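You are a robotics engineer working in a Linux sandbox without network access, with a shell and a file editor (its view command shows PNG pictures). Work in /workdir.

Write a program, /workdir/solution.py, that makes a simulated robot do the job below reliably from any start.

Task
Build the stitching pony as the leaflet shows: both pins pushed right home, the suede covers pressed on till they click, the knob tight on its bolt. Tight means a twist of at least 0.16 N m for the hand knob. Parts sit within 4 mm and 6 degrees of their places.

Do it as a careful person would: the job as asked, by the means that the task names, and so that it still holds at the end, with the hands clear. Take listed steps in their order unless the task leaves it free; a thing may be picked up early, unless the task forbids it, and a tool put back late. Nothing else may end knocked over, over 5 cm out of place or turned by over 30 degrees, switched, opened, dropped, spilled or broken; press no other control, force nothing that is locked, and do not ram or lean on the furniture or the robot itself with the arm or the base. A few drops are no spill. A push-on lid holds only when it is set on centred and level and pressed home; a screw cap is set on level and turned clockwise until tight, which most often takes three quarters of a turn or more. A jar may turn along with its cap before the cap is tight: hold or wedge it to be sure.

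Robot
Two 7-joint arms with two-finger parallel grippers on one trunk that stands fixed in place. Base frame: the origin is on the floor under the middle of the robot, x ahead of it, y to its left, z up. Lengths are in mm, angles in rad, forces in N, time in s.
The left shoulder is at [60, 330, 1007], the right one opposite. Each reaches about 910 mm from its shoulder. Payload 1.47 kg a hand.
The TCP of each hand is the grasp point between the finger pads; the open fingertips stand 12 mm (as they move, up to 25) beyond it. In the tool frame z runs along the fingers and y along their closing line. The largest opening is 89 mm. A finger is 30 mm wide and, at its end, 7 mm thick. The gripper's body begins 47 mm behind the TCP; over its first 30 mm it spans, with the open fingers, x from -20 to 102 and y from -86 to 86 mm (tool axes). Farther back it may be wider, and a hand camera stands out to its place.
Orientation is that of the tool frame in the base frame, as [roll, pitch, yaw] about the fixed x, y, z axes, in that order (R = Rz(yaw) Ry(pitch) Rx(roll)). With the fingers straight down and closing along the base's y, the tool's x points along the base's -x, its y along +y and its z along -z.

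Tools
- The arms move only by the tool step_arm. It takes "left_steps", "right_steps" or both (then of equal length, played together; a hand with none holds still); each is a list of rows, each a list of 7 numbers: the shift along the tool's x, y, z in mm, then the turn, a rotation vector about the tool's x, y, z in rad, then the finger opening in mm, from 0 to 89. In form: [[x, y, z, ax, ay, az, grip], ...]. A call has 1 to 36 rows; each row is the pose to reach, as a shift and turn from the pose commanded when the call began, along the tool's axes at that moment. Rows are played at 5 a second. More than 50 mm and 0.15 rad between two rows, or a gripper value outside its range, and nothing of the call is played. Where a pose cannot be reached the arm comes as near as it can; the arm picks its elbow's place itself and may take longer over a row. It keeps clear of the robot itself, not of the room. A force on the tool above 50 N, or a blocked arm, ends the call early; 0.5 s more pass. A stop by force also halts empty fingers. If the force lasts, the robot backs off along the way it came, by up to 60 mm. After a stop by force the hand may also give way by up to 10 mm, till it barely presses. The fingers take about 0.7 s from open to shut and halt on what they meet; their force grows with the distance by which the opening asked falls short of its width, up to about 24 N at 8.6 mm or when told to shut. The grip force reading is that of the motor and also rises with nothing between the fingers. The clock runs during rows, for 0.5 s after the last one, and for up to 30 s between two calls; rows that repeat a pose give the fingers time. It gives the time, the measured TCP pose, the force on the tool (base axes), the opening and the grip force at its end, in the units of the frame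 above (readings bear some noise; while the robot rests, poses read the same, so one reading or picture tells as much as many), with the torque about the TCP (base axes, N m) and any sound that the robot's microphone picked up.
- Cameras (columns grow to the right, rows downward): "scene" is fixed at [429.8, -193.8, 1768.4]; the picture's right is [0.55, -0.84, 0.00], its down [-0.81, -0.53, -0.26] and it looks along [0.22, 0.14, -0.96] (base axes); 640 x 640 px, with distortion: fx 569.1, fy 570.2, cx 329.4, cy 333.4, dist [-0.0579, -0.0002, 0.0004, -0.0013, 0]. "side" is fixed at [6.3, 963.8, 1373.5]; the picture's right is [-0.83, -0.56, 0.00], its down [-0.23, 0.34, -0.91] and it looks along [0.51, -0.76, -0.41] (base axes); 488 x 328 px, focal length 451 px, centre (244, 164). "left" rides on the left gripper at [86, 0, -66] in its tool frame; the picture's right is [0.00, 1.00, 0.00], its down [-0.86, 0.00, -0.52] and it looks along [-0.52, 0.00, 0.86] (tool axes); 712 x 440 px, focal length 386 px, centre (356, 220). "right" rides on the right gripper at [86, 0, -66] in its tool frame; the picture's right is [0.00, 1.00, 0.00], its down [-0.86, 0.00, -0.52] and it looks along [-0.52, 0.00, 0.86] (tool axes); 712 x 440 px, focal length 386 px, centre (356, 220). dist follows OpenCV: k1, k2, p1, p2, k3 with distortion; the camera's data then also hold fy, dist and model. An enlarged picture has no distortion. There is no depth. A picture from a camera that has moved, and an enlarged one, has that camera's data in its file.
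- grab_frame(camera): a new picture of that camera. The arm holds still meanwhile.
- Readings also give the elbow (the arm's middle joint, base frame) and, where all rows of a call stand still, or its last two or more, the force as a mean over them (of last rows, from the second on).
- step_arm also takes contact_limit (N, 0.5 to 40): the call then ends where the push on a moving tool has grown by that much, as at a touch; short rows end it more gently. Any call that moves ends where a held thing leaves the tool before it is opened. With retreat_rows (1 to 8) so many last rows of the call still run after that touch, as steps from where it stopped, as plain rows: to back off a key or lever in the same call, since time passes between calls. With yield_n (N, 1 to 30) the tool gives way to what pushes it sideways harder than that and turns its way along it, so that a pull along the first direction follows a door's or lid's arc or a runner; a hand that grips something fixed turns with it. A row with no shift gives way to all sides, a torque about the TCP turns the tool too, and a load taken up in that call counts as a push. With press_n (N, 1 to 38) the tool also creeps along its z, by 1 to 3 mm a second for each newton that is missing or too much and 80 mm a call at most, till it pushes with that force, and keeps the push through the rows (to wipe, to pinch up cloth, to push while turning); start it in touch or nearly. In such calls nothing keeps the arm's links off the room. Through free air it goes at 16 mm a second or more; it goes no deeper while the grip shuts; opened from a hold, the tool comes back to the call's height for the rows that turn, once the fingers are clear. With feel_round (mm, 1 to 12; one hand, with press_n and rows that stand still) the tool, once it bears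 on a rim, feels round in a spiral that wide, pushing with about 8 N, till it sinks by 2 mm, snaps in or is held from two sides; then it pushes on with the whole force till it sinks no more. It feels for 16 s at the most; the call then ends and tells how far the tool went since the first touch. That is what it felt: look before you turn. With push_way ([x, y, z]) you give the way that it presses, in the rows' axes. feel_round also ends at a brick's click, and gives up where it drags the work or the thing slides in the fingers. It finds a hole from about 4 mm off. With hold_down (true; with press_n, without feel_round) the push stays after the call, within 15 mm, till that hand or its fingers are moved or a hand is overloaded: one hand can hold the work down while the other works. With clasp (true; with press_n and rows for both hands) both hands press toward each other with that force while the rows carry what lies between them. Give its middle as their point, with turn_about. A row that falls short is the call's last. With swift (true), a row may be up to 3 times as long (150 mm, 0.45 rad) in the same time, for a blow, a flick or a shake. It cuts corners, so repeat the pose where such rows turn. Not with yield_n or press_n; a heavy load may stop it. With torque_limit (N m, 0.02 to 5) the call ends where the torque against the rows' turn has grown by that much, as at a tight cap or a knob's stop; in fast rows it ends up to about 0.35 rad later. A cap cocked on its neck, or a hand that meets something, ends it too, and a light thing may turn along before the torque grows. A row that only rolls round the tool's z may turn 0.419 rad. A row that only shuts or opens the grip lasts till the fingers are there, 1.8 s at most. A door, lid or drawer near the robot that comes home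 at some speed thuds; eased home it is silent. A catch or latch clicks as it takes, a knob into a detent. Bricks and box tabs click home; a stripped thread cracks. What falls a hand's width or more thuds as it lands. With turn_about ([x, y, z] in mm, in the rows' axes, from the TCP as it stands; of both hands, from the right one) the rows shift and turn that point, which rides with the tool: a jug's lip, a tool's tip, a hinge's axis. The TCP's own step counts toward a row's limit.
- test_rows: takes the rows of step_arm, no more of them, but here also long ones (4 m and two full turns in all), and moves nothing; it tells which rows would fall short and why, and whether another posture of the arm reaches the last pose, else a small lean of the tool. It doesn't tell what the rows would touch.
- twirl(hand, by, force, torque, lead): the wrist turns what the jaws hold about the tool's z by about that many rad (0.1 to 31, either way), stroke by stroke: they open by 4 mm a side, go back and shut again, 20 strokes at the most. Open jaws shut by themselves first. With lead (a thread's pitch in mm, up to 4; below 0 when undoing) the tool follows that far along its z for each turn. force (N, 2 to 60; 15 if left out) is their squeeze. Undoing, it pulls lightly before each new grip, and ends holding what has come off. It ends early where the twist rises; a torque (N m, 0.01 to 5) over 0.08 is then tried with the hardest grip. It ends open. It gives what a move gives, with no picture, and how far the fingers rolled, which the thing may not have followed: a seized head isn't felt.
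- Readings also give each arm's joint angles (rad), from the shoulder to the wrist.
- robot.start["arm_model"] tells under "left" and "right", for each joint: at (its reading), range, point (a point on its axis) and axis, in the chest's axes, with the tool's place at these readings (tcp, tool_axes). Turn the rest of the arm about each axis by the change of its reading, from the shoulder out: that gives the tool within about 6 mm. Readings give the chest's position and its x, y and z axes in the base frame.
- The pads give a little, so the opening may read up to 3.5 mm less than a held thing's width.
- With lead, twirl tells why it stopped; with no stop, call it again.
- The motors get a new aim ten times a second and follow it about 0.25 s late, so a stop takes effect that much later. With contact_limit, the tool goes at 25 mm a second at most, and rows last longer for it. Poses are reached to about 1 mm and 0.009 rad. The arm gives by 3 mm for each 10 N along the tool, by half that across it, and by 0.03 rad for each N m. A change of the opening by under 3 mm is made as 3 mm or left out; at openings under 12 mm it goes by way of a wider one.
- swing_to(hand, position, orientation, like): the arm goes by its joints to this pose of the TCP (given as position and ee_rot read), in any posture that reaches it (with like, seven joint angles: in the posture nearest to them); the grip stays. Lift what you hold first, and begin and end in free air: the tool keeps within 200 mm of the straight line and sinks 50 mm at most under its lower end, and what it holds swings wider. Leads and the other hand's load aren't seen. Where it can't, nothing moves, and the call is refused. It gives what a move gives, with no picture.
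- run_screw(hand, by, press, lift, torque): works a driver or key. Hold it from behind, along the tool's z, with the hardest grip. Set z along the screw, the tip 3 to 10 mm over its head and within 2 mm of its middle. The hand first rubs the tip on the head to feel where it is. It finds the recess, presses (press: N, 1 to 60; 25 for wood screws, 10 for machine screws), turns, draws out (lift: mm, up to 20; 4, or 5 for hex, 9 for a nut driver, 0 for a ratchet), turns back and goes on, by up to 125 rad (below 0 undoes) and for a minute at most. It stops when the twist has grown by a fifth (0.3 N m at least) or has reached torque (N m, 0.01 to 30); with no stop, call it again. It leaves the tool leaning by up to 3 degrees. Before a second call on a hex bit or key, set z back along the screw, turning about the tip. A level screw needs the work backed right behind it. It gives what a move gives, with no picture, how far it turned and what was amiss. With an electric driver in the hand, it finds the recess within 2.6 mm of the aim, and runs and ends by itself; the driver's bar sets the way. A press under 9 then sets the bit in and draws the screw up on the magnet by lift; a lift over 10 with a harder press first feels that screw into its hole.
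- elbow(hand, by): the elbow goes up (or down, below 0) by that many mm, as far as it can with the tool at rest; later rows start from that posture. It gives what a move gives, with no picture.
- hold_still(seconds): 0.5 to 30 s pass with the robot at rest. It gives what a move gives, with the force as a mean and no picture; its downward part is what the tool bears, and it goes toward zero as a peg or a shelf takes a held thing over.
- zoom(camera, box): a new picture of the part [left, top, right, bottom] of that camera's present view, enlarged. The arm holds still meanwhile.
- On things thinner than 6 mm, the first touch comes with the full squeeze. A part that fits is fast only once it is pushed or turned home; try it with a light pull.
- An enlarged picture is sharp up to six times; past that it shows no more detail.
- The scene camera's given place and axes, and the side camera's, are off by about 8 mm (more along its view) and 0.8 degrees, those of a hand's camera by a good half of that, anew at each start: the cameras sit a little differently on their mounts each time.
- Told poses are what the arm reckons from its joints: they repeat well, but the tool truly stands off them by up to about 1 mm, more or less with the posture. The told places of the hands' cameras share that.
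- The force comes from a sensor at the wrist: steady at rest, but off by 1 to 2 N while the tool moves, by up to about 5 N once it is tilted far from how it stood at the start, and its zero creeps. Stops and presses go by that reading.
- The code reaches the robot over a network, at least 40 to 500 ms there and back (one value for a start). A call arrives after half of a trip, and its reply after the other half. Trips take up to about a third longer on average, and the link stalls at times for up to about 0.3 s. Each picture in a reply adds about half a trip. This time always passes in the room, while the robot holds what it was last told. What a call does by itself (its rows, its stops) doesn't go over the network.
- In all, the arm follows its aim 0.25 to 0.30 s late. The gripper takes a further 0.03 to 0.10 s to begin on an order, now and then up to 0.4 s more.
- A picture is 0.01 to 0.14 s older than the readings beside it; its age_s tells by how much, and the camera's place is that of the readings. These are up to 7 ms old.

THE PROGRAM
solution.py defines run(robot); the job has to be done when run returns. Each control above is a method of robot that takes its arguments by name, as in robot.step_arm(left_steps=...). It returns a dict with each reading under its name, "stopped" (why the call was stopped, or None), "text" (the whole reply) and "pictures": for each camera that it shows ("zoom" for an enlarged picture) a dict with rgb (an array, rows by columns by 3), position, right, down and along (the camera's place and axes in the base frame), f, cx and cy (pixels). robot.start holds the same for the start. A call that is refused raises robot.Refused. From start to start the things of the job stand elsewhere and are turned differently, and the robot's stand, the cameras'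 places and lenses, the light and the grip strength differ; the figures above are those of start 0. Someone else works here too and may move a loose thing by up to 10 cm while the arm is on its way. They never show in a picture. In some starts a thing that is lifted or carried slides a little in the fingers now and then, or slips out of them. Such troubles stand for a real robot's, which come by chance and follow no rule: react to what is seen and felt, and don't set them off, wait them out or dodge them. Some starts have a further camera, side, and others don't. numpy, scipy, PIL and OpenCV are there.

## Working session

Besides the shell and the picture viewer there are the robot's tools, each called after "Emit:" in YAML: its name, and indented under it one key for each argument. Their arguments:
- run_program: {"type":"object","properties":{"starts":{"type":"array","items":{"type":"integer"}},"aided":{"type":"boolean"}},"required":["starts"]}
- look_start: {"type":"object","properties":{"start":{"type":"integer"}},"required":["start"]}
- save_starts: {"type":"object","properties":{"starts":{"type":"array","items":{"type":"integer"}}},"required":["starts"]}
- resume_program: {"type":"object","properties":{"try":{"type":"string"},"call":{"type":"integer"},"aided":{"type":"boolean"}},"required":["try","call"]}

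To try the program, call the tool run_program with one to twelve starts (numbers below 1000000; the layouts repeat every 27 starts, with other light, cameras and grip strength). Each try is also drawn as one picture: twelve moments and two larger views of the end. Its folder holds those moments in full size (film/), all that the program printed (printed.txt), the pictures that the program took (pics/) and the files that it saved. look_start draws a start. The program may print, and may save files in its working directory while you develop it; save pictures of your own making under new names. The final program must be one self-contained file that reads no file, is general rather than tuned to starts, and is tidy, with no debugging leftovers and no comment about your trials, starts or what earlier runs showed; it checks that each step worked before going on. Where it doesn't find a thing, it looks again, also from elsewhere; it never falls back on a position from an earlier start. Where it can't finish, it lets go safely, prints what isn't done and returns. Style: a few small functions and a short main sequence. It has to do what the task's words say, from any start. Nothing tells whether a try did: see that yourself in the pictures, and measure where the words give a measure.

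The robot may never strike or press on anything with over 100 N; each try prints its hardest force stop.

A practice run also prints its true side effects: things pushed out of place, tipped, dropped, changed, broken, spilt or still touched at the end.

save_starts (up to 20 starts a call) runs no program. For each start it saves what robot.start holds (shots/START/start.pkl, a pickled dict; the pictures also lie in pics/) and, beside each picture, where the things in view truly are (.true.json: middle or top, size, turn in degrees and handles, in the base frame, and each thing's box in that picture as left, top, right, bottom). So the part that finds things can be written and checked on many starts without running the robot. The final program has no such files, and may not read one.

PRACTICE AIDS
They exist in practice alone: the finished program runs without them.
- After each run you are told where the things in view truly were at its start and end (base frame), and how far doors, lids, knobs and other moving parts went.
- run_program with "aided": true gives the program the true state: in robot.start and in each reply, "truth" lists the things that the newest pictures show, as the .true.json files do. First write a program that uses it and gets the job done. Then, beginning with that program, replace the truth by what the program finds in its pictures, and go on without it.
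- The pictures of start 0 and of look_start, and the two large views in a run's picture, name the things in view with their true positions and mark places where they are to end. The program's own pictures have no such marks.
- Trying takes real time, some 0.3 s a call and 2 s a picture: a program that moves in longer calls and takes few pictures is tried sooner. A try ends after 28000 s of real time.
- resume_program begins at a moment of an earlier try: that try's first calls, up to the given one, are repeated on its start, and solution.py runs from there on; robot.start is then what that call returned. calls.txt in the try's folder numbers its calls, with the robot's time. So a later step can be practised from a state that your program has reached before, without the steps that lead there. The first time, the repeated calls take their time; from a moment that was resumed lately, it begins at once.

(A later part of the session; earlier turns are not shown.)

```bash
cd /workdir; cat src/c_vision.py src/d_find.py src/e_kinematics.py
```

```text
# ---------------------------------------------------------------- fitting shapes to pictures

def lens():
    return Thing("lens", np.eye(4), Balls(np.zeros((1, 3)), np.zeros(1)))


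class View:
    """A picture without distortion. Its lens is a Thing whose pose corrects the camera's told place."""

    def __init__(self, picture, lens, blockers=()):
        self.f, self.lens, self.blockers = picture["f"], lens, list(blockers)
        self.centre, self.colours, self.marks = np.array([picture["cx"], picture["cy"]]) - 0.5, {}, []
        axes = np.c_[picture["right"], picture["down"], picture["along"]]
        self.told = pose(Rotation.from_matrix(axes).as_matrix(), picture["position"])
        self.levels = [cv2.GaussianBlur(np.array(picture["rgb"], np.uint8), (0, 0), 0.7)]
        for _ in range(3):
            self.levels.append(cv2.pyrDown(self.levels[-1]))

    @property
    def T(self):
        return self.told @ self.lens.T

    @property
    def eye(self):
        return self.T[:3, 3]

    def project(self, points):
        local = apply(inv(self.T), points)
        return self.f * local[..., :2] / np.maximum(local[..., 2:], 1) + self.centre, local[..., 2]

    def rays(self, pixels):
        flat = (np.asarray(pixels) - self.centre) / self.f
        return unit(np.concatenate([flat, np.ones_like(flat[..., :1])], -1)) @ self.T[:3, :3].T

    def covers(self, pixels, border=0):
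        height, width = self.levels[0].shape[:2]
        u, v = pixels[..., 0], pixels[..., 1]
        return (u > border) & (v > border) & (u < width - 1 - border) & (v < height - 1 - border)


def in_sight(points, eye, things, margin=1.0):
    """Which points no thing hides from the eye."""
    seen, centre = np.ones(len(points), bool), points.mean(0)
    spread, sight = norm(points - centre, axis=1).max(), centre - eye
    for thing in things:
        nearest = eye + sight * np.clip((thing.middle - eye) @ sight / (sight @ sight), 0, 1)
        if norm(thing.middle - nearest) < thing.shape.radius + spread + margin:
            seen &= ~thing.hides(points, eye, margin)
    return seen


def edge_offsets(view, pixels, tangents, reach):
    """How far (px) across each pixel's tangent the likeliest edge lies, and how sure that is."""
    level = int(np.clip(np.log2(reach / 6), 0, 3))
    scale, normals = 2**level, tangents[:, ::-1] * [1, -1]
    count = int(2 * reach / scale) + 3
    steps = np.arange(-count, count + 1) / 2
    lines = pixels[:, None] / scale + steps[:, None] * normals[:, None]
    profile = np.mean([cv2.remap(view.levels[level], (lines + k * tangents[:, None]).astype(np.float32), None,
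                                 cv2.INTER_CUBIC, borderMode=cv2.BORDER_REPLICATE) for k in (-1.5, 0, 1.5)], axis=0)
    slope = norm((profile[:, 2:] - profile[:, :-2]) / (profile.mean(1, keepdims=True) + 25), axis=2)
    before, here, after, steps = slope[:, :-2], slope[:, 1:-1], slope[:, 2:], steps[2:-2]
    merit = ((here >= after) & (here > before)) * np.sqrt(here) * np.exp(-(steps * scale / reach) ** 2)
    best = np.arange(len(pixels)), merit.argmax(1)
    a, b, c = before[best], here[best], after[best]
    offsets = steps[best[1]] + np.clip((a - c) / np.minimum(a - 2 * b + c, -1e-6), -1, 1) / 4
    return offsets * scale, np.clip((b - 0.02) / 0.06, 0, 1) * (merit[best] > 0)


def match_edges(view, thing, reach, others):
    """For the thing's edges in sight: point, direction across, offset (mm), sureness and pixel size (mm)."""
    pixel, depth = view.project(thing.middle)
    if depth < 20 or not view.covers(pixel, -view.f * thing.shape.radius / depth):
        return None
    edges = thing.shape.outline(apply(inv(thing.T), view.eye))
    points = apply(thing.T, edges[:, :3])
    pixels, depth = view.project(points)
    keep = view.covers(pixels, 4) & (depth > 20)
    if keep.sum() > 2:
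        keep &= in_sight(points, view.eye, others)
    if keep.sum() < 3:
        return None
    points, pixels, size = points[keep], pixels[keep], depth[keep] / view.f
    tangents = unit(view.project(points + 0.1 * edges[keep, 3:6] @ thing.T[:3, :3].T)[0] - pixels)
    offsets, sure = edge_offsets(view, pixels, tangents, max(2.5, reach / np.median(size)))
    normals = tangents[:, ::-1] * [1, -1]
    across = np.c_[normals, -((pixels - view.centre) * normals).sum(1) / view.f] @ view.T[:3, :3].T
    return points, across, offsets * size, sure, size


def trust(turns, shifts, T=np.eye(4), lever=(0, 0, 0)):
    """The weight of a pose known to these standard deviations along the axes of T, at this lever from the thing's middle."""
    A = np.kron(np.eye(2), T[:3, :3].T)
    A[3:, :3] = T[:3, :3].T @ np.cross(np.eye(3), lever).T
    return A.T @ np.diag(np.r_[np.ones(3) * turns, np.ones(3) * shifts] ** -2.0) @ A


def moved(thing, start):
    return np.r_[rotvec(thing.T @ inv(start.T)), thing.middle - start.middle]


LOOSE = trust(0.15, 10)
LEVEL = trust((0.001, 0.001, 0.2), (10, 10, 0.7))
MOUNT = trust(0.015, 8)


def fit(free, views, reaches, others=()):
    """Move the free things and lenses, given with their trust, until their edges lie on the pictures' edges."""
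    slots = {thing: slice(6 * k, 6 * k + 6) for k, thing in enumerate(free)}
    starts, prior = {thing: thing.at(thing.T) for thing in free}, block_diag(*free.values())
    bodies = [thing for thing in free if thing.kind != "lens"]
    for reach in reaches:
        rows = [np.zeros((1, len(prior) + 2))]
        for view in views:
            own = [(t, []) for t in view.marks if view.lens in free]
            for thing, rest in own + [(t, [o for o in (*others, *bodies, *view.blockers) if o is not t]) for t in bodies]:
                if found := match_edges(view, thing, reach, rest):
                    points, across, offsets, sure, size = found
                    row = np.zeros((len(points), len(prior)))
                    if thing in free:
                        row[:, slots[thing]] = np.c_[np.cross(points - thing.middle, across), across]
                    if view.lens in free:
                        R = view.told[:3, :3]
                        row[:, slots[view.lens]] = -np.c_[np.cross(points - view.eye, across) @ R, across @ R]
                    rows.append(np.c_[row, offsets, 0.1 * sure / (0.2**2 + size**2)])
        rows = np.vstack(rows)
        J, offsets, weights = rows[:, :-2], rows[:, -2], rows[:, -1]
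        pull, step = prior @ np.concatenate([moved(*pair) for pair in starts.items()]), np.zeros(len(prior))
        for share in (1, 0.6, 0.4, 0.25, 0.25):
            JW = J.T * (weights / (1 + ((offsets - J @ step) / (reach * share)) ** 2) ** 2)
            step = np.linalg.solve(JW @ J + prior, JW @ offsets - pull)
        for thing, slot in slots.items():
            thing.T = shift(step[slot][3:]) @ turn(step[slot][:3], thing.middle) @ thing.T


def confirmed(thing, views, others):
    """For each of the thing's edge samples in sight, how well the pictures confirm it, from 0 to 1."""
    marks = [np.zeros(5)]
    for view in views:
        if found := match_edges(view, thing, 1.2, [o for o in (*others, *view.blockers) if o is not thing]):
            _, _, offsets, sure, size = found
            marks.append(sure * np.exp(-((offsets / (0.6 + size)) ** 2)))
    return np.concatenate(marks)


def best_fit(guesses, views, weight, reaches, others, expected=None):
    """Fit each guess at a thing. Gives the one with the most evidence, and the share of its edges that is confirmed."""
    results = []
    for guess in guesses:
        fit({guess: weight}, views, reaches, others)
        marks = confirmed(guess, views, others)
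        surprise = moved(guess, expected or guess)
        results.append(((marks - 0.45).sum() - surprise @ weight @ surprise, guess, marks.mean()))
    return max(results, key=lambda result: result[0])[1:]


# ---------------------------------------------------------------- finding things

# Colours from shade to light, as log(red/green), log(green/blue) and log(green), all relative to the table's grey.
WOOD, BRASS = ((0.35, 0.55, -0.7), (0.19, 0.22, 0.35)), ((0.45, 1.28, -0.4), (0.32, 0.55, -0.33))
PALE = ((0.16, 0.28, 0.18), (0.12, 0.15, 0.45))
COLOURS = {
    "table": ((0, 0, -0.5), (0, 0, 0.15)), "leaflet": ((0.08, 0.1, 0.2), (0.06, 0.05, 0.7)), "board": PALE, "jaw board": PALE, "parts board": PALE,
    "base": ((0.42, 0.35, -1.3), (0.16, 0, -0.05)), "spacer": WOOD, "jaw": WOOD, "pin": ((1.07, 0.21, -1.09), (0.6, -0.02, -0.37)),
    "cover": ((0.76, 1.06, -1.28), (0.6, 0.58, -0.24)), "bolt": ((0.12, 0.2, -0.62), (0.01, -0.04, 0.41)), "washer": BRASS,
    "knob": ((0.18, 0.29, -1.15), (0.01, -0.1, -0.47)), "post": BRASS, "wax": ((0.43, 1.12, -0.48), (0.24, 0.62, 0.41)),
    "reel": ((0.22, 0.43, -0.4), (0.09, 0.13, 0.49))}

# Which of its own directions points up when a part is at rest.
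RESTS = {"spacer": (Z, -Z, X, Y), "jaw": (Z, X, -X, Y, -Y), "cover": (Z, -Z, X, Y), "pin": (X, X, X, Z), "bolt": (X, X, X, Z),
         "washer": (X, Z), "knob": (Z, Z, -Z, X), "post": (Z, X), "wax": (Z, Z, X), "reel": (Z, Z, X)}
SIGHTS = unit(np.vstack([Z, -Z] + [ring(np.sin(a), np.cos(a), round(16 * np.sin(a))) for a in rad(np.arange(1, 8) * 22.5)]))


def tint(rgb):
    r, g, b = np.moveaxis(np.log(rgb + np.float32(6)), -1, 0)
    return np.stack([r - g, g - b, g], -1)


def set_grey(views):
    """Tell the views' lens how the table's top looks through it: it is the bluest thing there."""
    grid, found = box(np.arange(500, 900, 12), np.arange(-500, 500, 12), (TABLE,)), []
    for view in views:
        pixels, depth = view.project(grid)
        u, v = pixels[view.covers(pixels) & (depth > 0)].astype(int).T
        found.append(tint(view.levels[0][v, u]))
    found = np.vstack(found)
    warmth = found[:, :2].sum(1)
    views[0].lens.grey = np.median(found[warmth < np.percentile(warmth, 10) + 0.06], axis=0)


def colour_map(view, kind):
    """How likely each pixel of the half-size picture shows this kind of thing."""
    if not view.colours:
        scale = np.array([0.03, 0.06, 0.2], np.float32)
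        tints = (tint(view.levels[1]) - view.lens.grey.astype(np.float32)) / scale
        for colour in set(COLOURS.values()):
            a, b = np.array(colour, np.float32) / scale
            along = np.clip((tints - a) @ (b - a) / ((b - a) @ (b - a)), 0, 1)[..., None]
            view.colours[colour] = (1 + ((tints - a - along * (b - a)) ** 2).sum(-1) / 4) ** -3
        total = sum(view.colours.values()) + 0.01
        view.colours = {colour: (255 * odds / total).astype(np.uint8) for colour, odds in view.colours.items()}
    return view.colours[COLOURS[kind]]


def grain(image):
    """The picture's edges as vectors of twice their gradient's angle, at most 1 long."""
    gx, gy = (cv2.Sobel(image, cv2.CV_32F, k, 1 - k) / (8 * (image + np.float32(25))) for k in (1, 0))
    edges = np.dstack([(gx**2 - gy**2).sum(2), (2 * gx * gy).sum(2)])
    return edges / (norm(edges, axis=2, keepdims=True) + 0.06**2)


@functools.cache
def sketches(kind):
    """Per line of sight: 32 edge points, their tangents and 16 points in the coloured part, in homogeneous columns."""
    shape = SHAPES[kind]
    skin = shape.skin[shape.skin[:, 2] < 0] if kind == "pin" else shape.skin
    inner = 0.85 * skin[np.random.default_rng(0).choice(len(skin), 16)] + 0.15 * skin.mean(0)
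    table = []
    for sight in SIGHTS:
        edges = shape.outline(shape.middle + 600 * sight)
        edges = edges[np.linspace(0, len(edges) - 1, 32).astype(int)]
        table.append(np.c_[np.r_[edges[:, 3:6], edges[:, :3], inner], np.arange(80) >= 32].T)
    return np.array(table, np.float32)


def unexplained(view, known):
    """A half-size mask that is 0 where the picture shows a hand or a known thing that others don't lie on."""
    mask = np.ones(view.levels[1].shape[:2], np.float32)
    for thing in (*known, *view.blockers):
        if thing.kind in (*RESTS, "leaflet", "fingers"):
            for hull in thing.shape.hulls:
                pixels, depth = view.project(apply(thing.T, hull.points))
                if depth.min() > 10:
                    cv2.fillConvexPoly(mask, cv2.convexHull((pixels / 2).round().astype(np.int32)), 0)
    return mask


class Clues:
    """What the views show of the colour and the edges of a kind of thing, where no known thing explains it."""

    def __init__(self, kind, views, known, near):
        self.kind, self.shape, self.views, self.known = kind, SHAPES[kind], views, known
        self.sizes = [norm(view.eye - near) / view.f for view in views]
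        self.masks, self.colours = [unexplained(view, known) for view in views], []
        for view, size, mask in zip(views, self.sizes, self.masks):
            colour = colour_map(view, kind) * mask / 255
            self.colours.append(mask * (colour - 0.7 * cv2.blur(colour, (int(1.3 * self.shape.radius / size),) * 2)))

    def focus(self, blur):
        """Take the edges from pictures whose pixels are about this wide (mm)."""
        self.edges = []
        for view, size, mask in zip(self.views, self.sizes, self.masks):
            level = int(np.clip(np.log2(blur / size) + 0.5, 1, 3))
            edges = grain(view.levels[level])
            mask = cv2.resize(cv2.erode(mask, None), edges.shape[1::-1], interpolation=cv2.INTER_AREA)
            self.edges.append((2**level, np.dstack([edges * mask[..., None], mask])))

    def likeness(self, poses):
        total, count = np.zeros(len(poses)), np.ones(len(poses))
        for view, (scale, edges), colour in zip(self.views, self.edges, self.colours):
            M = (inv(view.T) @ poses)[:, :3].astype(np.float32)
            middle = M @ np.r_[self.shape.middle, 1]
            size = view.f / np.maximum(middle[:, 2:], 1)
            seen = view.covers(size * middle[:, :2] + view.centre, -0.5 * size[:, 0] * self.shape.radius) & (middle[:, 2] > 50)
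            if seen.any():
                local = M[seen] @ sketches(self.kind)[(np.einsum("nij,ni->nj", M[seen, :, :3], middle[seen]) @ SIGHTS.T).argmin(1)]
                flat = local[:, :2, 32:] / np.maximum(local[:, 2:, 32:], 1)
                du, dv = np.moveaxis(local[:, :2, :32] - flat[..., :32] * local[:, 2:, :32], 1, 0)
                u, v = np.moveaxis(np.float32(view.f) * flat + view.centre[:, None].astype(np.float32), 1, 0)
                cos, sin, shown = cv2.split(cv2.remap(edges, u[:, :32] / scale, v[:, :32] / scale, cv2.INTER_LINEAR))
                total[seen] += ((cos * (dv**2 - du**2) - 2 * sin * du * dv) / (du**2 + dv**2 + 1e-6)).mean(1)
                total[seen] += cv2.remap(colour, u[:, 32:] / 2, v[:, 32:] / 2, cv2.INTER_LINEAR).mean(1)
                count[seen] += 0.3 + 0.7 * shown.mean(1)
        return total / count

    def best(self, poses, count, apart):
        """The best poses that stay out of the known things, without those that put the shape nearly where a better one does."""
        scores = self.likeness(poses)
        order = np.argsort(-scores)[:20 * count]
        clash = (gap(carry(poses[order], sketches(self.kind)[0, :3, 64:].T), self.known, 1, False) < -0.3).mean(1)
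        poses = poses[order[np.argsort(clash - scores[order])]]
        axes = poses[:, :3, :3] * (self.shape.high - self.shape.low) / 2
        marks = np.c_[carry(poses, np.array([self.shape.middle, self.shape.skin.mean(0)])).reshape(-1, 6),
                      (axes @ np.swapaxes(axes, 1, 2)).reshape(-1, 9) / self.shape.radius / 2]
        chosen, free = [], np.ones(len(poses), bool)
        while free.any() and len(chosen) < count:
            chosen.append(free.argmax())
            free &= norm(marks - marks[chosen[-1]], axis=1) > apart
        return poses[chosen]

    def spots(self, area, count, random):
        """Random points low over the area, mostly where the views agree on the colour."""
        step = 5 if self.kind in RESTS else 15
        grid = np.stack(np.meshgrid(*(np.arange(*span, step) for span in area), TABLE + np.array([8, 20, 35])), -1)
        grid, votes, seen = grid.reshape(len(grid), -1, 3), 0, 1
        for view, colour in zip(self.views, self.colours):
            pixels = view.project(grid)[0]
            votes, seen = votes + cv2.remap(colour, (pixels / 2).astype(np.float32), None, cv2.INTER_LINEAR), seen + view.covers(pixels)
        odds = (np.maximum(votes / seen, 0).ravel() + 0.02) ** 2
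        return grid.reshape(-1, 3)[random.choice(len(odds), count, p=odds / odds.sum())] + random.uniform(-step / 2, step / 2, (count, 3))


def lowest(shape, poses):
    return (poses[:, 2, :3] @ shape.corners.T).min(1) + poses[:, 2, 3]


def rest_poses(kind):
    return np.array([inv(frame(up, X + Y + Z)) for up in RESTS.get(kind, (Z,))])


def guesses(kind, spots, random):
    """Random poses in which this kind of thing covers the spots and rests on the table or a little above it."""
    count, loose = len(spots), kind in RESTS
    spin, tilt = random.uniform(0, 2 * np.pi, (2, count)), loose * random.choice((0, 0.2), count) * random.normal(size=count)
    poses = np.tile(np.eye(4), (count, 1, 1))
    poses[:, :3, :3] = about_z(spin[0]) @ about_y(tilt) @ about_z(spin[1])
    poses = poses @ random.choice(rest_poses(kind), count)
    poses[:, :3, 3] = spots - np.einsum("nij,nj->ni", poses[:, :3, :3], random.choice(sketches(kind)[0, :3, 64:].T, count))
    poses[:, 2, 3] += TABLE - lowest(SHAPES[kind], poses) + loose * random.choice((0, 9, 9, 16), count)
    return poses


def jiggled(kind, poses, by, random):
    """For each pose itself and eleven others near it."""
    shape, poses = SHAPES[kind], np.repeat(poses, 12, axis=0)
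    steps = random.normal(0, by, (len(poses), 6)) * random.choice((0, 0, 1, 2), (len(poses), 6))
    steps *= 1 if kind in RESTS else (0, 0, 1, 1, 1, 0)
    steps[::12] = 0
    middles = carry(poses, shape.middle[None])[:, 0]
    poses[:, :3, :3] = Rotation.from_rotvec(steps[:, :3] / shape.radius).as_matrix() @ poses[:, :3, :3]
    poses[:, :3, 3] = middles + steps[:, 3:] - poses[:, :3, :3] @ shape.middle
    poses[:, 2, 3] += np.maximum(TABLE - lowest(shape, poses), 0)
    return poses


def candidates(kind, views, area, known, random):
    """A few likely things of this kind in the area: random guesses that have climbed to where they look best."""
    clues = Clues(kind, views, known, np.r_[np.mean(area, axis=1), TABLE])
    poses = guesses(kind, clues.spots(area, 12000, random), random)
    for share, count in ((1, 120), (2, 40), (3, 12)):
        blur = clues.shape.radius**0.5 / share
        clues.focus(blur)
        poses = clues.best(poses, count, 2 * blur)
        for _ in range(10):
            tries = jiggled(kind, poses, 0.7 * blur, random)
            poses = tries[12 * np.arange(len(poses)) + clues.likeness(tries).reshape(-1, 12).argmax(1)]
    return [Thing(kind, T) for T in clues.best(poses, 3, 4 * blur)]


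def lookalikes(thing):
    """The thing as it is, and turned or slid in the ways that leave its outline nearly the same."""
    turns = {"spacer": (X, X / 2, -X / 2), "jaw": (Z,), "cover": (X,), "knob": (X, Z / 6), "wax": (X,), "bolt": (Z / 4,),
             "base": (Z,), "board": (Z / 2,)}.get(thing.kind, ())
    slides = (-7, 7) if thing.kind in ("jaw", "pin", "bolt", "post") else ()
    centre = thing.shape.middle * (Z if thing.kind == "jaw" else 1)
    return [thing.at(thing.T @ T) for T in [turn(np.pi * way, centre) for way in (0 * Z, *turns)] + [shift(by * Z) for by in slides]]


SURE = 0.6


def find(kind, views, area, known, random, hints=(), searches=2):
    """The likeliest thing of this kind, from the hints or else in the area, and the share of its edges that is confirmed."""
    weight, reaches = LOOSE if kind in RESTS else LEVEL, np.array([1, 0.6, 0.35, 0.2]) * SHAPES[kind].radius ** 0.5
    found, share = list(hints), 0
    for search in range(not hints, searches + 1):
        found += candidates(kind, views, area, known, random) if search else []
        thing, _ = best_fit(found, views, weight, reaches[:3], known)
        thing, share = best_fit(lookalikes(thing), views, weight, reaches[kind != "board":], known)
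        found = [thing]
        if share > SURE:
            break
    return found[0], share


# ---------------------------------------------------------------- the arms' kinematics

UPPER, FORE, WRIST = np.array([52.5, 0, 293]), np.array([-77.5, 0, 342.5]), np.array([-76, 0, 246.8])
FLANGE = np.diag([-1.0, -1.0, 1.0])
CAMERA = frame([-0.5173, 0, 0.8558], Y, [86, 0, -66])


def about_z(angle):
    c, s, o = np.cos(angle), np.sin(angle), np.zeros_like(angle)
    return np.stack([c, -s, o, s, c, o, o, o, o + 1], -1).reshape(np.shape(angle) + (3, 3))


def about_y(angle):
    c, s, o = np.cos(angle), np.sin(angle), np.zeros_like(angle)
    return np.stack([c, o, s, o, o + 1, o, -s, o, c], -1).reshape(np.shape(angle) + (3, 3))


class Chain:
    RADII = np.array([62, 62, 65, 65, 55, 52, 48, 48, 48, 48, 48, 48, 50, 48, 46, 44], float)

    def __init__(self, model, chest):
        self.shoulder = np.add(model["point"][0], chest)
        self.low, self.high = np.array(model["range"]).T
        self.signs = np.where(np.arange(7) % 2, 1, np.sign(model["axis"][0][2]))
        joints = self.inverse(frame(-Z, X, self.shoulder + (220, np.sign(self.shoulder[1]) * 115, 70)))
        self.rest = joints[self.awkwardness(joints, self.forward(joints)[1]).argmin()]

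    def forward(self, joints):
        """The tool's poses, and the centres of the balls that cover the links."""
        q = np.moveaxis(joints * self.signs, -1, 0)
        upper = about_z(q[0]) @ about_y(q[1]) @ about_z(q[2])
        fore = upper @ about_y(q[3])
        hand = fore @ about_z(q[4]) @ about_y(q[5])
        elbow = self.shoulder + upper @ UPPER
        wrist = elbow + fore @ FORE
        tools = np.tile(np.eye(4), q[0].shape + (1, 1))
        tools[..., :3, :3], tools[..., :3, 3] = hand @ about_z(q[6]) @ FLANGE, wrist + hand @ WRIST
        balls = [self.shoulder + upper @ (0, 0, z) for z in (90, 190)]
        balls += [elbow + upper @ (0, 30 * s, 0) for s in SIDES] + [elbow + fore @ (-77.5, 0, z) for z in (70, 150)]
        balls += [wrist + hand @ (0, y * s, 0) - fore @ (0, 0, z) for s in SIDES for y, z in ((25, 130), (45, 65), (45, 0))]
        balls += [wrist + hand @ p for p in ((0, 0, 0), (-40, 0, 10), (-76, 0, 0), (-76, 0, 45))]
        return tools, np.stack(balls, -2)

    def inverse(self, T):
        """All postures that give the tool this pose, on a grid over the last joint."""
        q7 = np.linspace(-2.9, 2.9, 160)
        hand = T[:3, :3] @ FLANGE @ about_z(-q7)
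        wrist = T[:3, 3] - self.shoulder - hand @ WRIST
        cos = ((wrist**2).sum(1) - UPPER @ UPPER - FORE @ FORE) / (2 * norm(UPPER) * norm(FORE))
        q4 = np.arccos(unit(UPPER) @ unit(FORE)) + np.arccos(np.clip(cos, -1, 1))
        x, y, z = np.einsum("nij,ni->jn", hand, wrist)
        rise = (about_y(-q4) @ UPPER + FORE)[:, 2] / np.hypot(x, z)
        found = []
        for s, t in itertools.product(SIDES, SIDES):
            q6 = s * np.arccos(np.clip(rise, -1, 1)) - np.arctan2(x, z)
            q5 = np.pi - np.arctan2(y, np.cos(q6) * x + np.sin(q6) * z)
            R = hand @ about_y(-q6) @ about_z(-q5) @ about_y(-q4)
            q1, q3 = np.arctan2(t * R[:, 1, 2], t * R[:, 0, 2]), np.arctan2(t * R[:, 2, 1], -t * R[:, 2, 0])
            q = np.c_[q1, t * np.arccos(np.clip(R[:, 2, 2], -1, 1)), q3, q4, q5, q6, q7]
            found.append(q[(np.abs(cos) < 1) & (np.abs(rise) < 1)])
        joints = (np.vstack(found) * self.signs + np.pi) % (2 * np.pi) - np.pi
        return joints[self.allows(joints)]

    def allows(self, joints):
        within = ((joints > self.low + 0.12) & (joints < self.high - 0.12)).all(1)
        return within & (np.abs(joints[:, 0]) < 2) & (joints[:, 3] > 0.55) & (np.abs(joints[:, 5] - 0.5) < 1.8)

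    def strain(self, tools):
        """A quick price for tool poses near the end of the reach or pointing upward; infinite beyond it."""
        z = tools[..., :3, 2]
        axis = tools[..., :3, 3] - WRIST[2] * z - self.shoulder
        along = (axis * z).sum(-1)
        span = np.hypot(along, norm(axis - along[..., None] * z, axis=-1) + WRIST[0])
        price = np.maximum(span - 610, 0) / 20 + np.maximum(z[..., 2] + 0.3, 0) * 2 + np.maximum(-z[..., 0], 0)
        return np.where((span < 644) & (z[..., 2] < 0.3), price, np.inf)

    def awkwardness(self, joints, balls):
        limits = np.maximum(0.55 - np.minimum(joints - self.low, self.high - joints), 0).sum(-1)
        wrist = np.maximum(np.abs(joints[..., 5] - 0.6) - 1.3, 0)
        low_elbow = np.maximum(self.shoulder[2] + 90 - balls[..., 2:4, 2].mean(-1), 0)
        twist = (joints[..., ::2] ** 2 * (0.1, 0.2, 0.04, 0.04)).sum(-1)
        return 3 * limits + 2 * wrist + 3 * np.maximum(0.85 - joints[..., 3], 0) + low_elbow / 120 + twist
```

```bash
cd /workdir; cat src/f_arms.py src/g_grasps.py src/h_look.py
```

```text
# ---------------------------------------------------------------- the arms

class Trouble(Exception):
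    """A step didn't work."""


class Cell:
    """The robot's last readings and what is known of the things on the table."""

    def __init__(self, robot):
        self.robot, self.state, self.things = robot, dict(robot.start), []
        self.left, self.right = self.arms = Arm(self, "left"), Arm(self, "right")
        self.left.other, self.right.other = self.right, self.left
        self.scene, self.random = View(robot.start["pictures"]["scene"], lens()), np.random.default_rng(0)

    def call(self, control, **arguments):
        try:
            reply = getattr(self.robot, control)(**arguments)
        except self.robot.Refused as refusal:
            raise Trouble(f"{control} was refused: {refusal}") from None
        self.state.update(reply)
        for arm in self.arms:
            arm.watch_load()
        return reply

    def known(self, *but):
        return [thing for thing in self.things if thing.sure and thing not in but]

    def loose(self, *kinds):
        return [thing for thing in self.things if thing.kind in kinds and thing.place is None]

    def built(self, *kinds):
        return [thing for thing in self.things if thing.kind in kinds and thing.place is not None]

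    def move(self, thing, T):
        """Note a thing's new pose; what is built on the base goes with it."""
        for rider in self.built(*RESTS) if thing.kind == "base" else ():
            rider.T = T @ inv(thing.T) @ rider.T
        thing.T = T

    def picture(self, middle, radius):
        """What the fixed camera sees round a point."""
        pixel, depth = self.scene.project(middle)
        half = radius * self.scene.f / depth
        corners = np.clip([pixel - half, pixel + half], 0, self.scene.levels[0].shape[1::-1])
        picture = self.call("zoom", camera="scene", box=corners.astype(int).ravel().tolist())["pictures"]["zoom"]
        return View(picture, self.scene.lens, self.left.body() + self.right.body())


class Arm:
    def __init__(self, cell, name):
        self.cell, self.name, self.lens = cell, name, lens()
        self.chain = Chain(cell.state["arm_model"][name], cell.state["chest position"])
        self.grip, self.load, self.hold, self.span, self.claim = 89.0, None, None, None, []

    def read(self, key):
        return np.array(self.cell.state[f"{self.name}_{key}"])

    @property
    def T(self):
        return pose(Rotation.from_euler("xyz", self.read("ee_rot")).as_matrix(), self.read("position"))

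    @property
    def joints(self):
        return self.read("joint angles")

    @property
    def width(self):
        return int(np.clip(self.read("width").round(), 0, 89))

    def body(self):
        balls = Balls(self.chain.forward(self.joints)[1], Chain.RADII)
        return [Thing("arm", np.eye(4), balls), Thing("palm", self.T, palm(self.width)), Thing("fingers", self.T, fingers(self.width))]

    def reserve(self, *poses):
        """Keep the other arm out of the room that this one needs to go to these poses."""
        self.claim = [part.at(shift(T[:3, 3] - self.T[:3, 3]) @ part.T) for T in poses for part in self.body()]

    def obstacles(self, *but):
        return self.cell.known(self.load, *but) + self.other.body() + self.other.claim

    def carry(self, thing):
        self.load, self.hold = thing, thing and inv(self.T) @ thing.T

    def watch_load(self):
        if self.load:
            self.load.T = self.T @ self.hold
            if self.width < self.span - 6:
                lost, self.load = self.load, None
                lost.sure = False
                raise Trouble(f"the {lost.kind} slipped out of the {self.name} hand")

    def step(self, poses, grip=None, **options):
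        self.grip = self.grip if grip is None else float(np.clip(grip, 0, 89))
        steps = [inv(self.T) @ T for T in poses]
        rows = [[*D[:3, 3].tolist(), *rotvec(D).tolist(), self.grip] for D in steps]
        return self.cell.call("step_arm", **{self.name + "_steps": rows}, **options)

    def line(self, T, pace=35, **options):
        """Move straight to the pose, by so many mm a row."""
        D = inv(self.T) @ T
        count = int(max(norm(D[:3, 3]) / pace, norm(rotvec(D)) / 0.12)) + 1
        return self.play([blend(self.T, T, (k + 1) / count) for k in range(count)], **options)

    def play(self, poses, **options):
        """Go through the poses. Gives the reason if that was stopped."""
        for chunk in np.array_split(poses, (len(poses) + 35) // 36):
            if stopped := self.step(chunk, **options)["stopped"]:
                return stopped

    def open(self, width):
        if abs(width - self.grip) >= 1:
            self.step([self.T], width)

    def posture(self, poses, obstacles):
        """The price and joint angles of the best posture at the first pose from which the other poses can follow."""
        prices, later = np.zeros(1), None
        for T in poses[::-1]:
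            joints = self.chain.inverse(T)[::2]
            if not len(joints):
                return np.inf, None
            balls = self.chain.forward(joints)[1]
            room = (gap(balls, obstacles, 110) - Chain.RADII).min(1)
            own = self.chain.awkwardness(joints, balls) + np.where(room > 4, np.maximum(40 - room, 0) / 15, np.inf)
            prices = own / len(poses) + (0 if later is None else (prices + 2 * cdist(joints, later, "chebyshev") ** 2).min(1))
            later = joints
        best = (prices + 0.08 * np.abs(later - self.joints).sum(1)).argmin()
        return prices[best], later[best]

    def clearance(self, joints, obstacles):
        """The least gap between the arm or its load and the obstacles, at each of these postures."""
        tools, balls = self.chain.forward(joints)
        points = hand_points(self.width, 14)
        if self.load:
            points = np.r_[points, apply(self.hold, self.load.shape.spread(10))]
        return np.minimum(gap(carry(tools, points), obstacles).min(1), (gap(balls, obstacles, 100) - Chain.RADII).min(1))

    def route(self, goal):
        """Postures that lead to the goal with room to spare all the way."""
        start, obstacles = self.joints, self.obstacles()
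        ends = self.clearance(np.array([start, goal]), obstacles)

        @functools.cache
        def free(a, b, room):
            joints = np.linspace(nodes[a], nodes[b], int(np.abs(nodes[b] - nodes[a]).max() / 0.04) + 4)
            away = np.array([np.abs(joints - end).max(1) for end in (start, goal)])
            needed = np.minimum((ends[:, None] - 2 + 1.3 * room * away).min(0), room)
            return all((self.clearance(joints[k::4], obstacles) >= needed[k::4]).all() for k in (2, 0, 1, 3))

        nodes, blocked = [start, goal, self.chain.rest], collections.defaultdict(list)
        for end, lift in itertools.product((start, goal, (start + goal) / 2), ((0, 0, 50), (-20, 0, 120), (-90, 0, 220))):
            found = self.chain.inverse(shift(lift) @ self.chain.forward(end)[0])
            nodes += list(found[np.argsort(norm(found - end, axis=1))[:1]])
        for spread, room in ((0.2, 22), (0.3, 22), (0.45, 22), (0.6, 22), (0.3, 12), (0.8, 12), (0.8, 12)):
            lengths = cdist(nodes, nodes) + 0.3
            for _ in range(60):
                for a, b in blocked[room]:
                    lengths[a, b] = lengths[b, a] = np.inf
                route, before = [0], dijkstra(lengths, indices=1, return_predecessors=True)[1]
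                while before[route[-1]] >= 0:
                    route.append(before[route[-1]])
                if route[-1] != 1:
                    break
                bad = next((edge for edge in zip(route, route[1:]) if not free(*edge, room)), None)
                if not bad:
                    return [nodes[k] for k in route]
                blocked[room].append(bad)
            random = self.cell.random
            more = start + random.random((40, 1)) * (goal - start) + random.normal(0, spread, (40, 7))
            more = more[self.chain.allows(more)]
            nodes += list(more[self.clearance(more, obstacles) >= 30][:12]) if len(more) else []
        raise Trouble(f"the {self.name} arm finds no free way")

    def follow(self, route):
        """Lead the tool along the way that these postures give it."""
        rows = [self.T]
        for a, b in zip(route, route[1:]):
            tools = self.chain.forward(np.linspace(a, b, 200))[0]
            turns = np.arccos(np.clip((np.einsum("nij,nij->n", tools[1:, :3, :3], tools[:-1, :3, :3]) - 1) / 2, -1, 1))
            lengths = np.maximum(norm(np.diff(tools[:, :3, 3], axis=0), axis=1) / 44, turns / 0.125)
            lengths = np.cumsum(np.maximum(lengths, np.abs(b - a).max() / 199 / 0.18))
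            rows += list(tools[np.searchsorted(lengths, np.linspace(0, lengths[-1], int(lengths[-1]) + 2))])
        if stopped := self.play(rows[1:]):
            raise Trouble(f"the {self.name} arm was stopped: {stopped}")

    def swing(self, goal):
        self.follow(self.route(goal))

    def go(self, *poses, but=()):
        """Travel to the first pose, in a posture that also suits the others."""
        price, joints = self.posture(poses, self.obstacles(*but))
        if price == np.inf:
            raise Trouble(f"a pose is beyond the {self.name} arm")
        self.swing(joints)

    def park(self):
        if np.abs(self.joints - self.chain.rest).max() > 0.2:
            self.swing(self.chain.rest)

    def picture(self):
        picture = self.cell.call("grab_frame", camera=self.name)["pictures"][self.name]
        view = View(picture, self.lens, self.body()[2:] + self.other.body())
        view.marks = [Thing("pads", self.T, Shape(pads(float(self.read("width")))))] if self.span is None else []
        return view

    def look(self, target, distance, direction=Z):
        """Bring the camera to where it sees the target from about this distance and direction."""
        obstacles, options = self.obstacles(), []
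        screens = [t for t in obstacles if t not in self.other.claim and gap(target, [t], table=False) > 5]
        sides = np.vstack([Z] + [ring(np.sin(a), np.cos(a), 16) for a in rad([15, 30, 45, 60, 75])])
        eyes = np.vstack([target + k * distance * sides for k in (1, 1.25, 1.6)])
        prices = 3 * norm(unit(eyes - target) - unit(direction), axis=1) + 2 * norm(eyes - target, axis=1) / distance
        prices += [5 * (not in_sight(target[None], eye, screens, 4)[0]) for eye in eyes]
        rolls = spins(12) @ turn(-0.15 * X) @ inv(CAMERA)
        tools = (np.array([frame(target - eye, X, eye) for eye in eyes])[:, None] @ rolls).reshape(-1, 4, 4)
        prices = np.repeat(prices, len(rolls)) + self.chain.strain(tools) + np.maximum(-tools[:, 2, 0], 0)
        prices += 0.15 * (3 - np.einsum("nij,ij->n", tools[:, :3, :3], self.T[:3, :3]))
        prices[gap(carry(tools, hand_points(self.width, 24)), obstacles).min(1) < 28] = np.inf
        for k in np.argsort(prices)[:300]:
            if len(options) < 14 and prices[k] < np.inf:
                price, joints = self.posture([tools[k]], obstacles)
                if price < np.inf:
                    options.append((price + prices[k] + 0.3 * norm(joints - self.joints), joints))
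        if not options:
            raise Trouble(f"the {self.name} camera finds no view")
        self.swing(min(options, key=lambda option: option[0])[1])
        return self.picture()


# ---------------------------------------------------------------- choosing grasps

def spins(count, middle=None):
    turns = [turn(2 * np.pi * k / count * Z) for k in range(count)]
    return np.array(turns + ([] if middle is None else [T @ turn(np.pi * X, middle * Z) for T in turns]))


def across(degrees):
    return turn(rad(degrees) * Z)[:3, 0]


SYMMETRIES = {"base": spins(1), "spacer": spins(2), "jaw": spins(1), "pin": spins(18), "cover": spins(2), "bolt": spins(4),
              "washer": spins(18, 0), "knob": spins(6), "post": spins(12, 35), "wax": spins(18), "reel": spins(12, 23)}

# Where a part can be pinched: the point, the closing line, the width and a price.
PINCHES = {
    "base": [((0, 0, 48), Y, 75.5, 0)] + [((0, s * 31.5, 48), Y, 12, 1) for s in SIDES] + [((s * 37.6, 0, 50), X, 12, 2) for s in SIDES],
    "spacer": [((0, 0, z), axis, width, 0) for z in (30, 46) for axis, width in ((Y, 50), (X, 30))] + [((0, 0, 28), Z, 56, 0)],
    "jaw": [((x, 0, z), Y, 50, abs(z - 105) / 50) for x, z in ((0, 65), (0, 90), (0, 115), (3, 140), (12, 160))]
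           + [((0, y, 110), X, 16, 0.3) for y in (-15, 15)],
    "pin": [((0, 0, -11), Y, 18, 0), ((0, 0, 20), Y, 8, 1)],
    "cover": [((0, 0, 15), Y, 54.5, 0), ((0, 0, 15), X, 14.5, 0.3), ((0, 0, 12), Z, 24.4, 0.3)],
    "bolt": [((0, 0, -5.5), across(a), 22, 0) for a in range(0, 90, 15)] + [((0, 0, 35), across(a), 8, 1) for a in (0, 30, 60)],
    "washer": [((0, 0, 0), Y, 27.4, 0), ((11, 0, 0), Z, 5.6, 1)],
    "knob": [((0, 0, 19), Y, 32.3, 0), ((0, 0, 19), X, 36, 2)],
    "post": [((0, 0, z), Y, 10, 0) for z in (40, 58)],
    "wax": [((0, 0, 19), Y, 35.8, 0)],
    "reel": [((0, 0, z), Y, 37, 0) for z in (23, 35)],
}
DEPTHS = {3.8: 1.2, 9: 0.3, 16: 0}
PLAY = 13
HOVER = 60


def opening(width):
    return int(min(width + PLAY, 89))


@functools.cache
def grasps(kind):
    """The tool poses in the part's frame at which the hand can come in and shut on it, with their widths and prices."""
    shape, found = SHAPES[kind], []
    for (point, axis, width, price), angle, roll, depth, aside in itertools.product(
            PINCHES[kind], rad(np.arange(0, 360, 15)), spins(2), DEPTHS, (-12, -7, 0, 7, 12)):
        T = frame(axis, X if axis[2] else Z, point) @ turn(angle * Z) @ frame(X, -Y) @ roll @ shift(aside, 0, depth - fingertip(width))
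        coming = carry([T, T @ shift(0, 0, -25), T @ shift(0, 0, -HOVER)], hand_points(opening(width), 8)).reshape(-1, 3)
        if shape.distance(coming).min() > 2.5 and shape.distance(apply(T, hand_points(round(width) + 2, 8))).min() > 0.3:
            found.append((T, width, price + DEPTHS[depth] + abs(aside) / 15))
    return tuple(np.array(column) for column in zip(*found))


class Station:
    """One arm's grasps on a part at one pose, which the part reaches or leaves by way of the given shift."""

    def __init__(self, arm, thing, T, way, choice=None):
        self.arm, self.way, self.obstacles = arm, way, arm.obstacles(thing)
        local, self.widths, self.merits = choice or grasps(thing.kind)
        self.tools = (T @ SYMMETRIES[thing.kind])[:, None] @ local
        heights = (self.tools[..., 2, :3] @ palm(50).spread(40).T).min(-1) + self.tools[..., 2, 3] - TABLE
        self.prices = np.where(heights > 0, arm.chain.strain(self.tools), np.inf)
        self.sifted, self.checked = np.zeros((2, *self.prices.shape), bool)

    def room(self, tools, width, step):
        return gap(carry(tools, hand_points(width, step)), self.obstacles, 10).min(-1)

    def totals(self, other):
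        return self.prices.min(0) + other.prices.min(0) + self.merits

    def sift(self, other):
        """Of the grasps that might serve both stations, drop those where the hand clearly has no room here."""
        fresh = (self.totals(other) < np.inf) & ~self.sifted
        for step, width in itertools.product((60, 20), np.unique(self.widths)):
            some = np.flatnonzero(fresh & (self.prices < np.inf) & (self.widths == width))
            for chunk in np.array_split(some, len(some) // 500 + 1) if len(some) else ():
                self.prices.flat[chunk[self.room(self.tools.reshape(-1, 4, 4)[chunk], opening(width), step) < 1]] = np.inf
        self.sifted |= fresh

    def path(self, tool):
        return tool @ shift(0, 0, -HOVER), tool, shift(self.way) @ tool

    def best(self, grasp):
        """The price and tool pose of the cheapest way to use the grasp, after a closer look at it."""
        index = self.prices[:, grasp].argmin(), grasp
        if not self.checked[index] and self.prices[index] < np.inf:
            self.checked[index], width = True, self.widths[grasp]
            hover, tool, away = self.path(self.tools[index])
            room = min(self.room([blend(tool, hover, k) for k in (0, 0.15, 0.4, 1)], opening(width), 4).min(),
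                       self.room([blend(tool, away, k) for k in (0, 0.2, 0.5, 1)], round(width), 4).min())
            wide = gap(carry([hover, tool, away], palm(opening(width)).skin), self.obstacles).min()
            tight = room < 1.5 or wide < 5
            self.prices[index] += np.inf if tight else 3 / room + 15 / wide + self.arm.posture((hover, tool, away), self.obstacles)[0]
        return self.prices[index], self.tools[index]


Plan = collections.namedtuple("Plan", "price arm width start end")


def cheapest(pairs):
    """The plan with the best grasp that serves both stations of one of the pairs, if there is any."""
    for a, b in pairs:
        a.sift(b)
        b.sift(a)
    best = None
    for count in range(300):
        a, b = min(pairs, key=lambda pair: pair[0].totals(pair[1]).min())
        grasp = a.totals(b).argmin()
        if a.totals(b)[grasp] >= (best.price - 0.6 - count / 30 if best else np.inf):
            break
        price, start = a.best(grasp)
        more, end = b.best(grasp) if price < np.inf else (0, None)
        if price + more + a.merits[grasp] < (best.price if best else np.inf):
            best = Plan(price + more + a.merits[grasp], a.arm, a.widths[grasp], start, end)
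    return best


# ---------------------------------------------------------------- looking at the table

WORKTOP = np.array([(330, 1000), (-750, 750)])
BOARDS = ("board", "jaw board", "parts board")
PARTS = ("jaw", "jaw", "spacer", "cover", "cover", "knob", "wax", "reel", "post", "washer", "pin", "pin", "bolt")


def around(point, radius):
    return point[:2, None] + (-radius, radius)


def boards(cell):
    """The two boards, the left one first."""
    return sorted(cell.loose(*BOARDS), key=lambda board: -board.middle[1])


def table_front(cell):
    """How near to the robot the table surely reaches, and its middle between the boards."""
    return min(apply(b.T, b.shape.corners)[:, 0].min() for b in boards(cell)), np.mean([b.middle[1] for b in boards(cell)])


def looks(arm, target, distance, directions):
    """The views from as many of the directions as the arm can reach."""
    views = []
    if arm.other.span is None:
        arm.other.park()
    for direction in directions:
        with contextlib.suppress(Trouble):
            views.append(arm.look(target, distance, np.array(direction)))
    return views


def table_views(cell):
    for arm in cell.arms:
        arm.park()
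    views = [cell.picture(thing.middle + 40 * X, 260) for thing in (*boards(cell), cell.base)]
    for arm, board, s in zip(cell.arms, boards(cell), SIDES):
        views += looks(arm, board.middle + (30, -30 * s, 20), 380, ((-0.9, 0.3 * s, 1), (0, 0.7 * s, 1), Z, (-0.3, -0.8 * s, 1)))
        views += looks(arm, cell.base.middle, 300, ((0, 0.2 * s, 1), (-0.9, 0, 1)))
    return views


def nearer_arm(cell, thing):
    return cell.left if thing.middle[1] > table_front(cell)[1] / 2 else cell.right


def high_views(cell, thing):
    arm, spot = nearer_arm(cell, thing), np.r_[thing.middle[:2], TABLE]
    for each in cell.arms:
        each.park()
    return [cell.picture(spot, 260), *looks(arm, spot, 360, ((-0.7, 0, 1), (0, 0.6, 1), (0, -0.6, 1)))]


def close_views(cell, thing):
    """Two views from different sides, one of them onto a face with holes."""
    arm = nearer_arm(cell, thing)
    home = unit((arm.chain.shoulder - thing.middle) * (1, 1, 0))
    faces = [s * thing.T[:3, :3] @ normal for _, normal in thing.shape.marks for s in SIDES]
    face = max([face for face in faces if abs(face[2]) < 0.7] or [home], key=lambda face: face @ home)
    side = np.cross(Z, face)
    distance = np.clip(2.7 * thing.shape.radius, 150, 280)
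    return looks(arm, thing.middle, distance, (face + Z, 0.6 * np.sign(side @ home + 1e-6) * side - 0.2 * face + Z))


def rough_layout(cell):
    """Find the big things in the fixed camera's picture. Till the parts are known, the arms keep above them all."""
    cell.things = [Thing("clutter", np.eye(4), Shape([box(*WORKTOP, (TABLE, TABLE + 200))], step=500))]
    for arm in cell.arms:
        arm.park()
    views, found = [cell.picture(np.array([600, 0, TABLE]), 5000)], []
    set_grey(views)
    for kind in ("board", "board", "base", "leaflet"):
        found.append(find(kind, views, WORKTOP + [[200 * (kind == "leaflet")], [0]], found, cell.random, searches=1)[0])
    cell.things, cell.base = cell.things + found, found[2]
    cell.things.append(Thing("wall", shift(0, table_front(cell)[1] - 660, 0)))
    return views


def calibrate(cell, views):
    """Correct the cameras' places by the base and the boards, and tell the boards apart."""
    lenses = {view.lens: MOUNT for view in views}
    for each in lenses:
        set_grey([view for view in views if view.lens is each])
    plain, (leaflet,) = boards(cell), cell.loose("leaflet")
    fit({**dict.fromkeys((*plain, cell.base), LEVEL), **lenses}, views, (25, 18, 12, 8, 5, 3))
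    cell.base, found = find("base", views, WORKTOP, [], cell.random, [cell.base])[0], []
    for kind in ("parts board", "jaw board"):
        hints = [Thing(kind, b.T @ S) for b in plain for S in spins(4) if all(norm(b.middle - t.middle) > 100 for t in found)]
        found.append(find(kind, views[::2], WORKTOP, found, cell.random, hints)[0])
    fit({**dict.fromkeys((*found, cell.base), LEVEL), **lenses}, views, (3, 2, 1.2, 1.2))
    leaflet = find("leaflet", views, WORKTOP + [[200], [0]], found, cell.random, [leaflet], 1)[0]
    cell.things = [cell.base, *found, leaflet, *cell.loose("wall")]


def survey(cell):
    calibrate(cell, views := rough_layout(cell) + table_views(cell))
    corners = np.vstack([apply(thing.T, thing.shape.corners) for thing in (cell.base, *boards(cell))])
    area = np.c_[corners.min(0) - 40, corners.max(0) + (140, 40, 0)][:2]
    for kind in PARTS:
        thing, share = find(kind, views[1:], area, cell.known(), cell.random)
        thing.sure = share > SURE
        cell.things.append(thing)


def locate(cell, thing):
    """Make sure where a thing is: from close by, else from higher up round its last place, else over the whole table."""
    for scope in range(not thing.sure, 4):
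        others = cell.known(thing, *cell.built(*RESTS) * (thing is cell.base))
        if scope:
            thing.sure = False
            views, area = (high_views(cell, thing), around(thing.middle, 220)) if scope == 1 else (table_views(cell), WORKTOP)
            found, share = find(thing.kind, views, area, others, cell.random, searches=3)
            if share < 0.5:
                continue
            cell.move(thing, found.T)
            thing.sure = True
        found, share = find(thing.kind, close_views(cell, thing), around(thing.middle, 60), others, cell.random, [thing.at(thing.T)], 1)
        if share > SURE:
            return cell.move(thing, found.T)
    raise Trouble(f"the {thing.kind} is nowhere to be seen")
```

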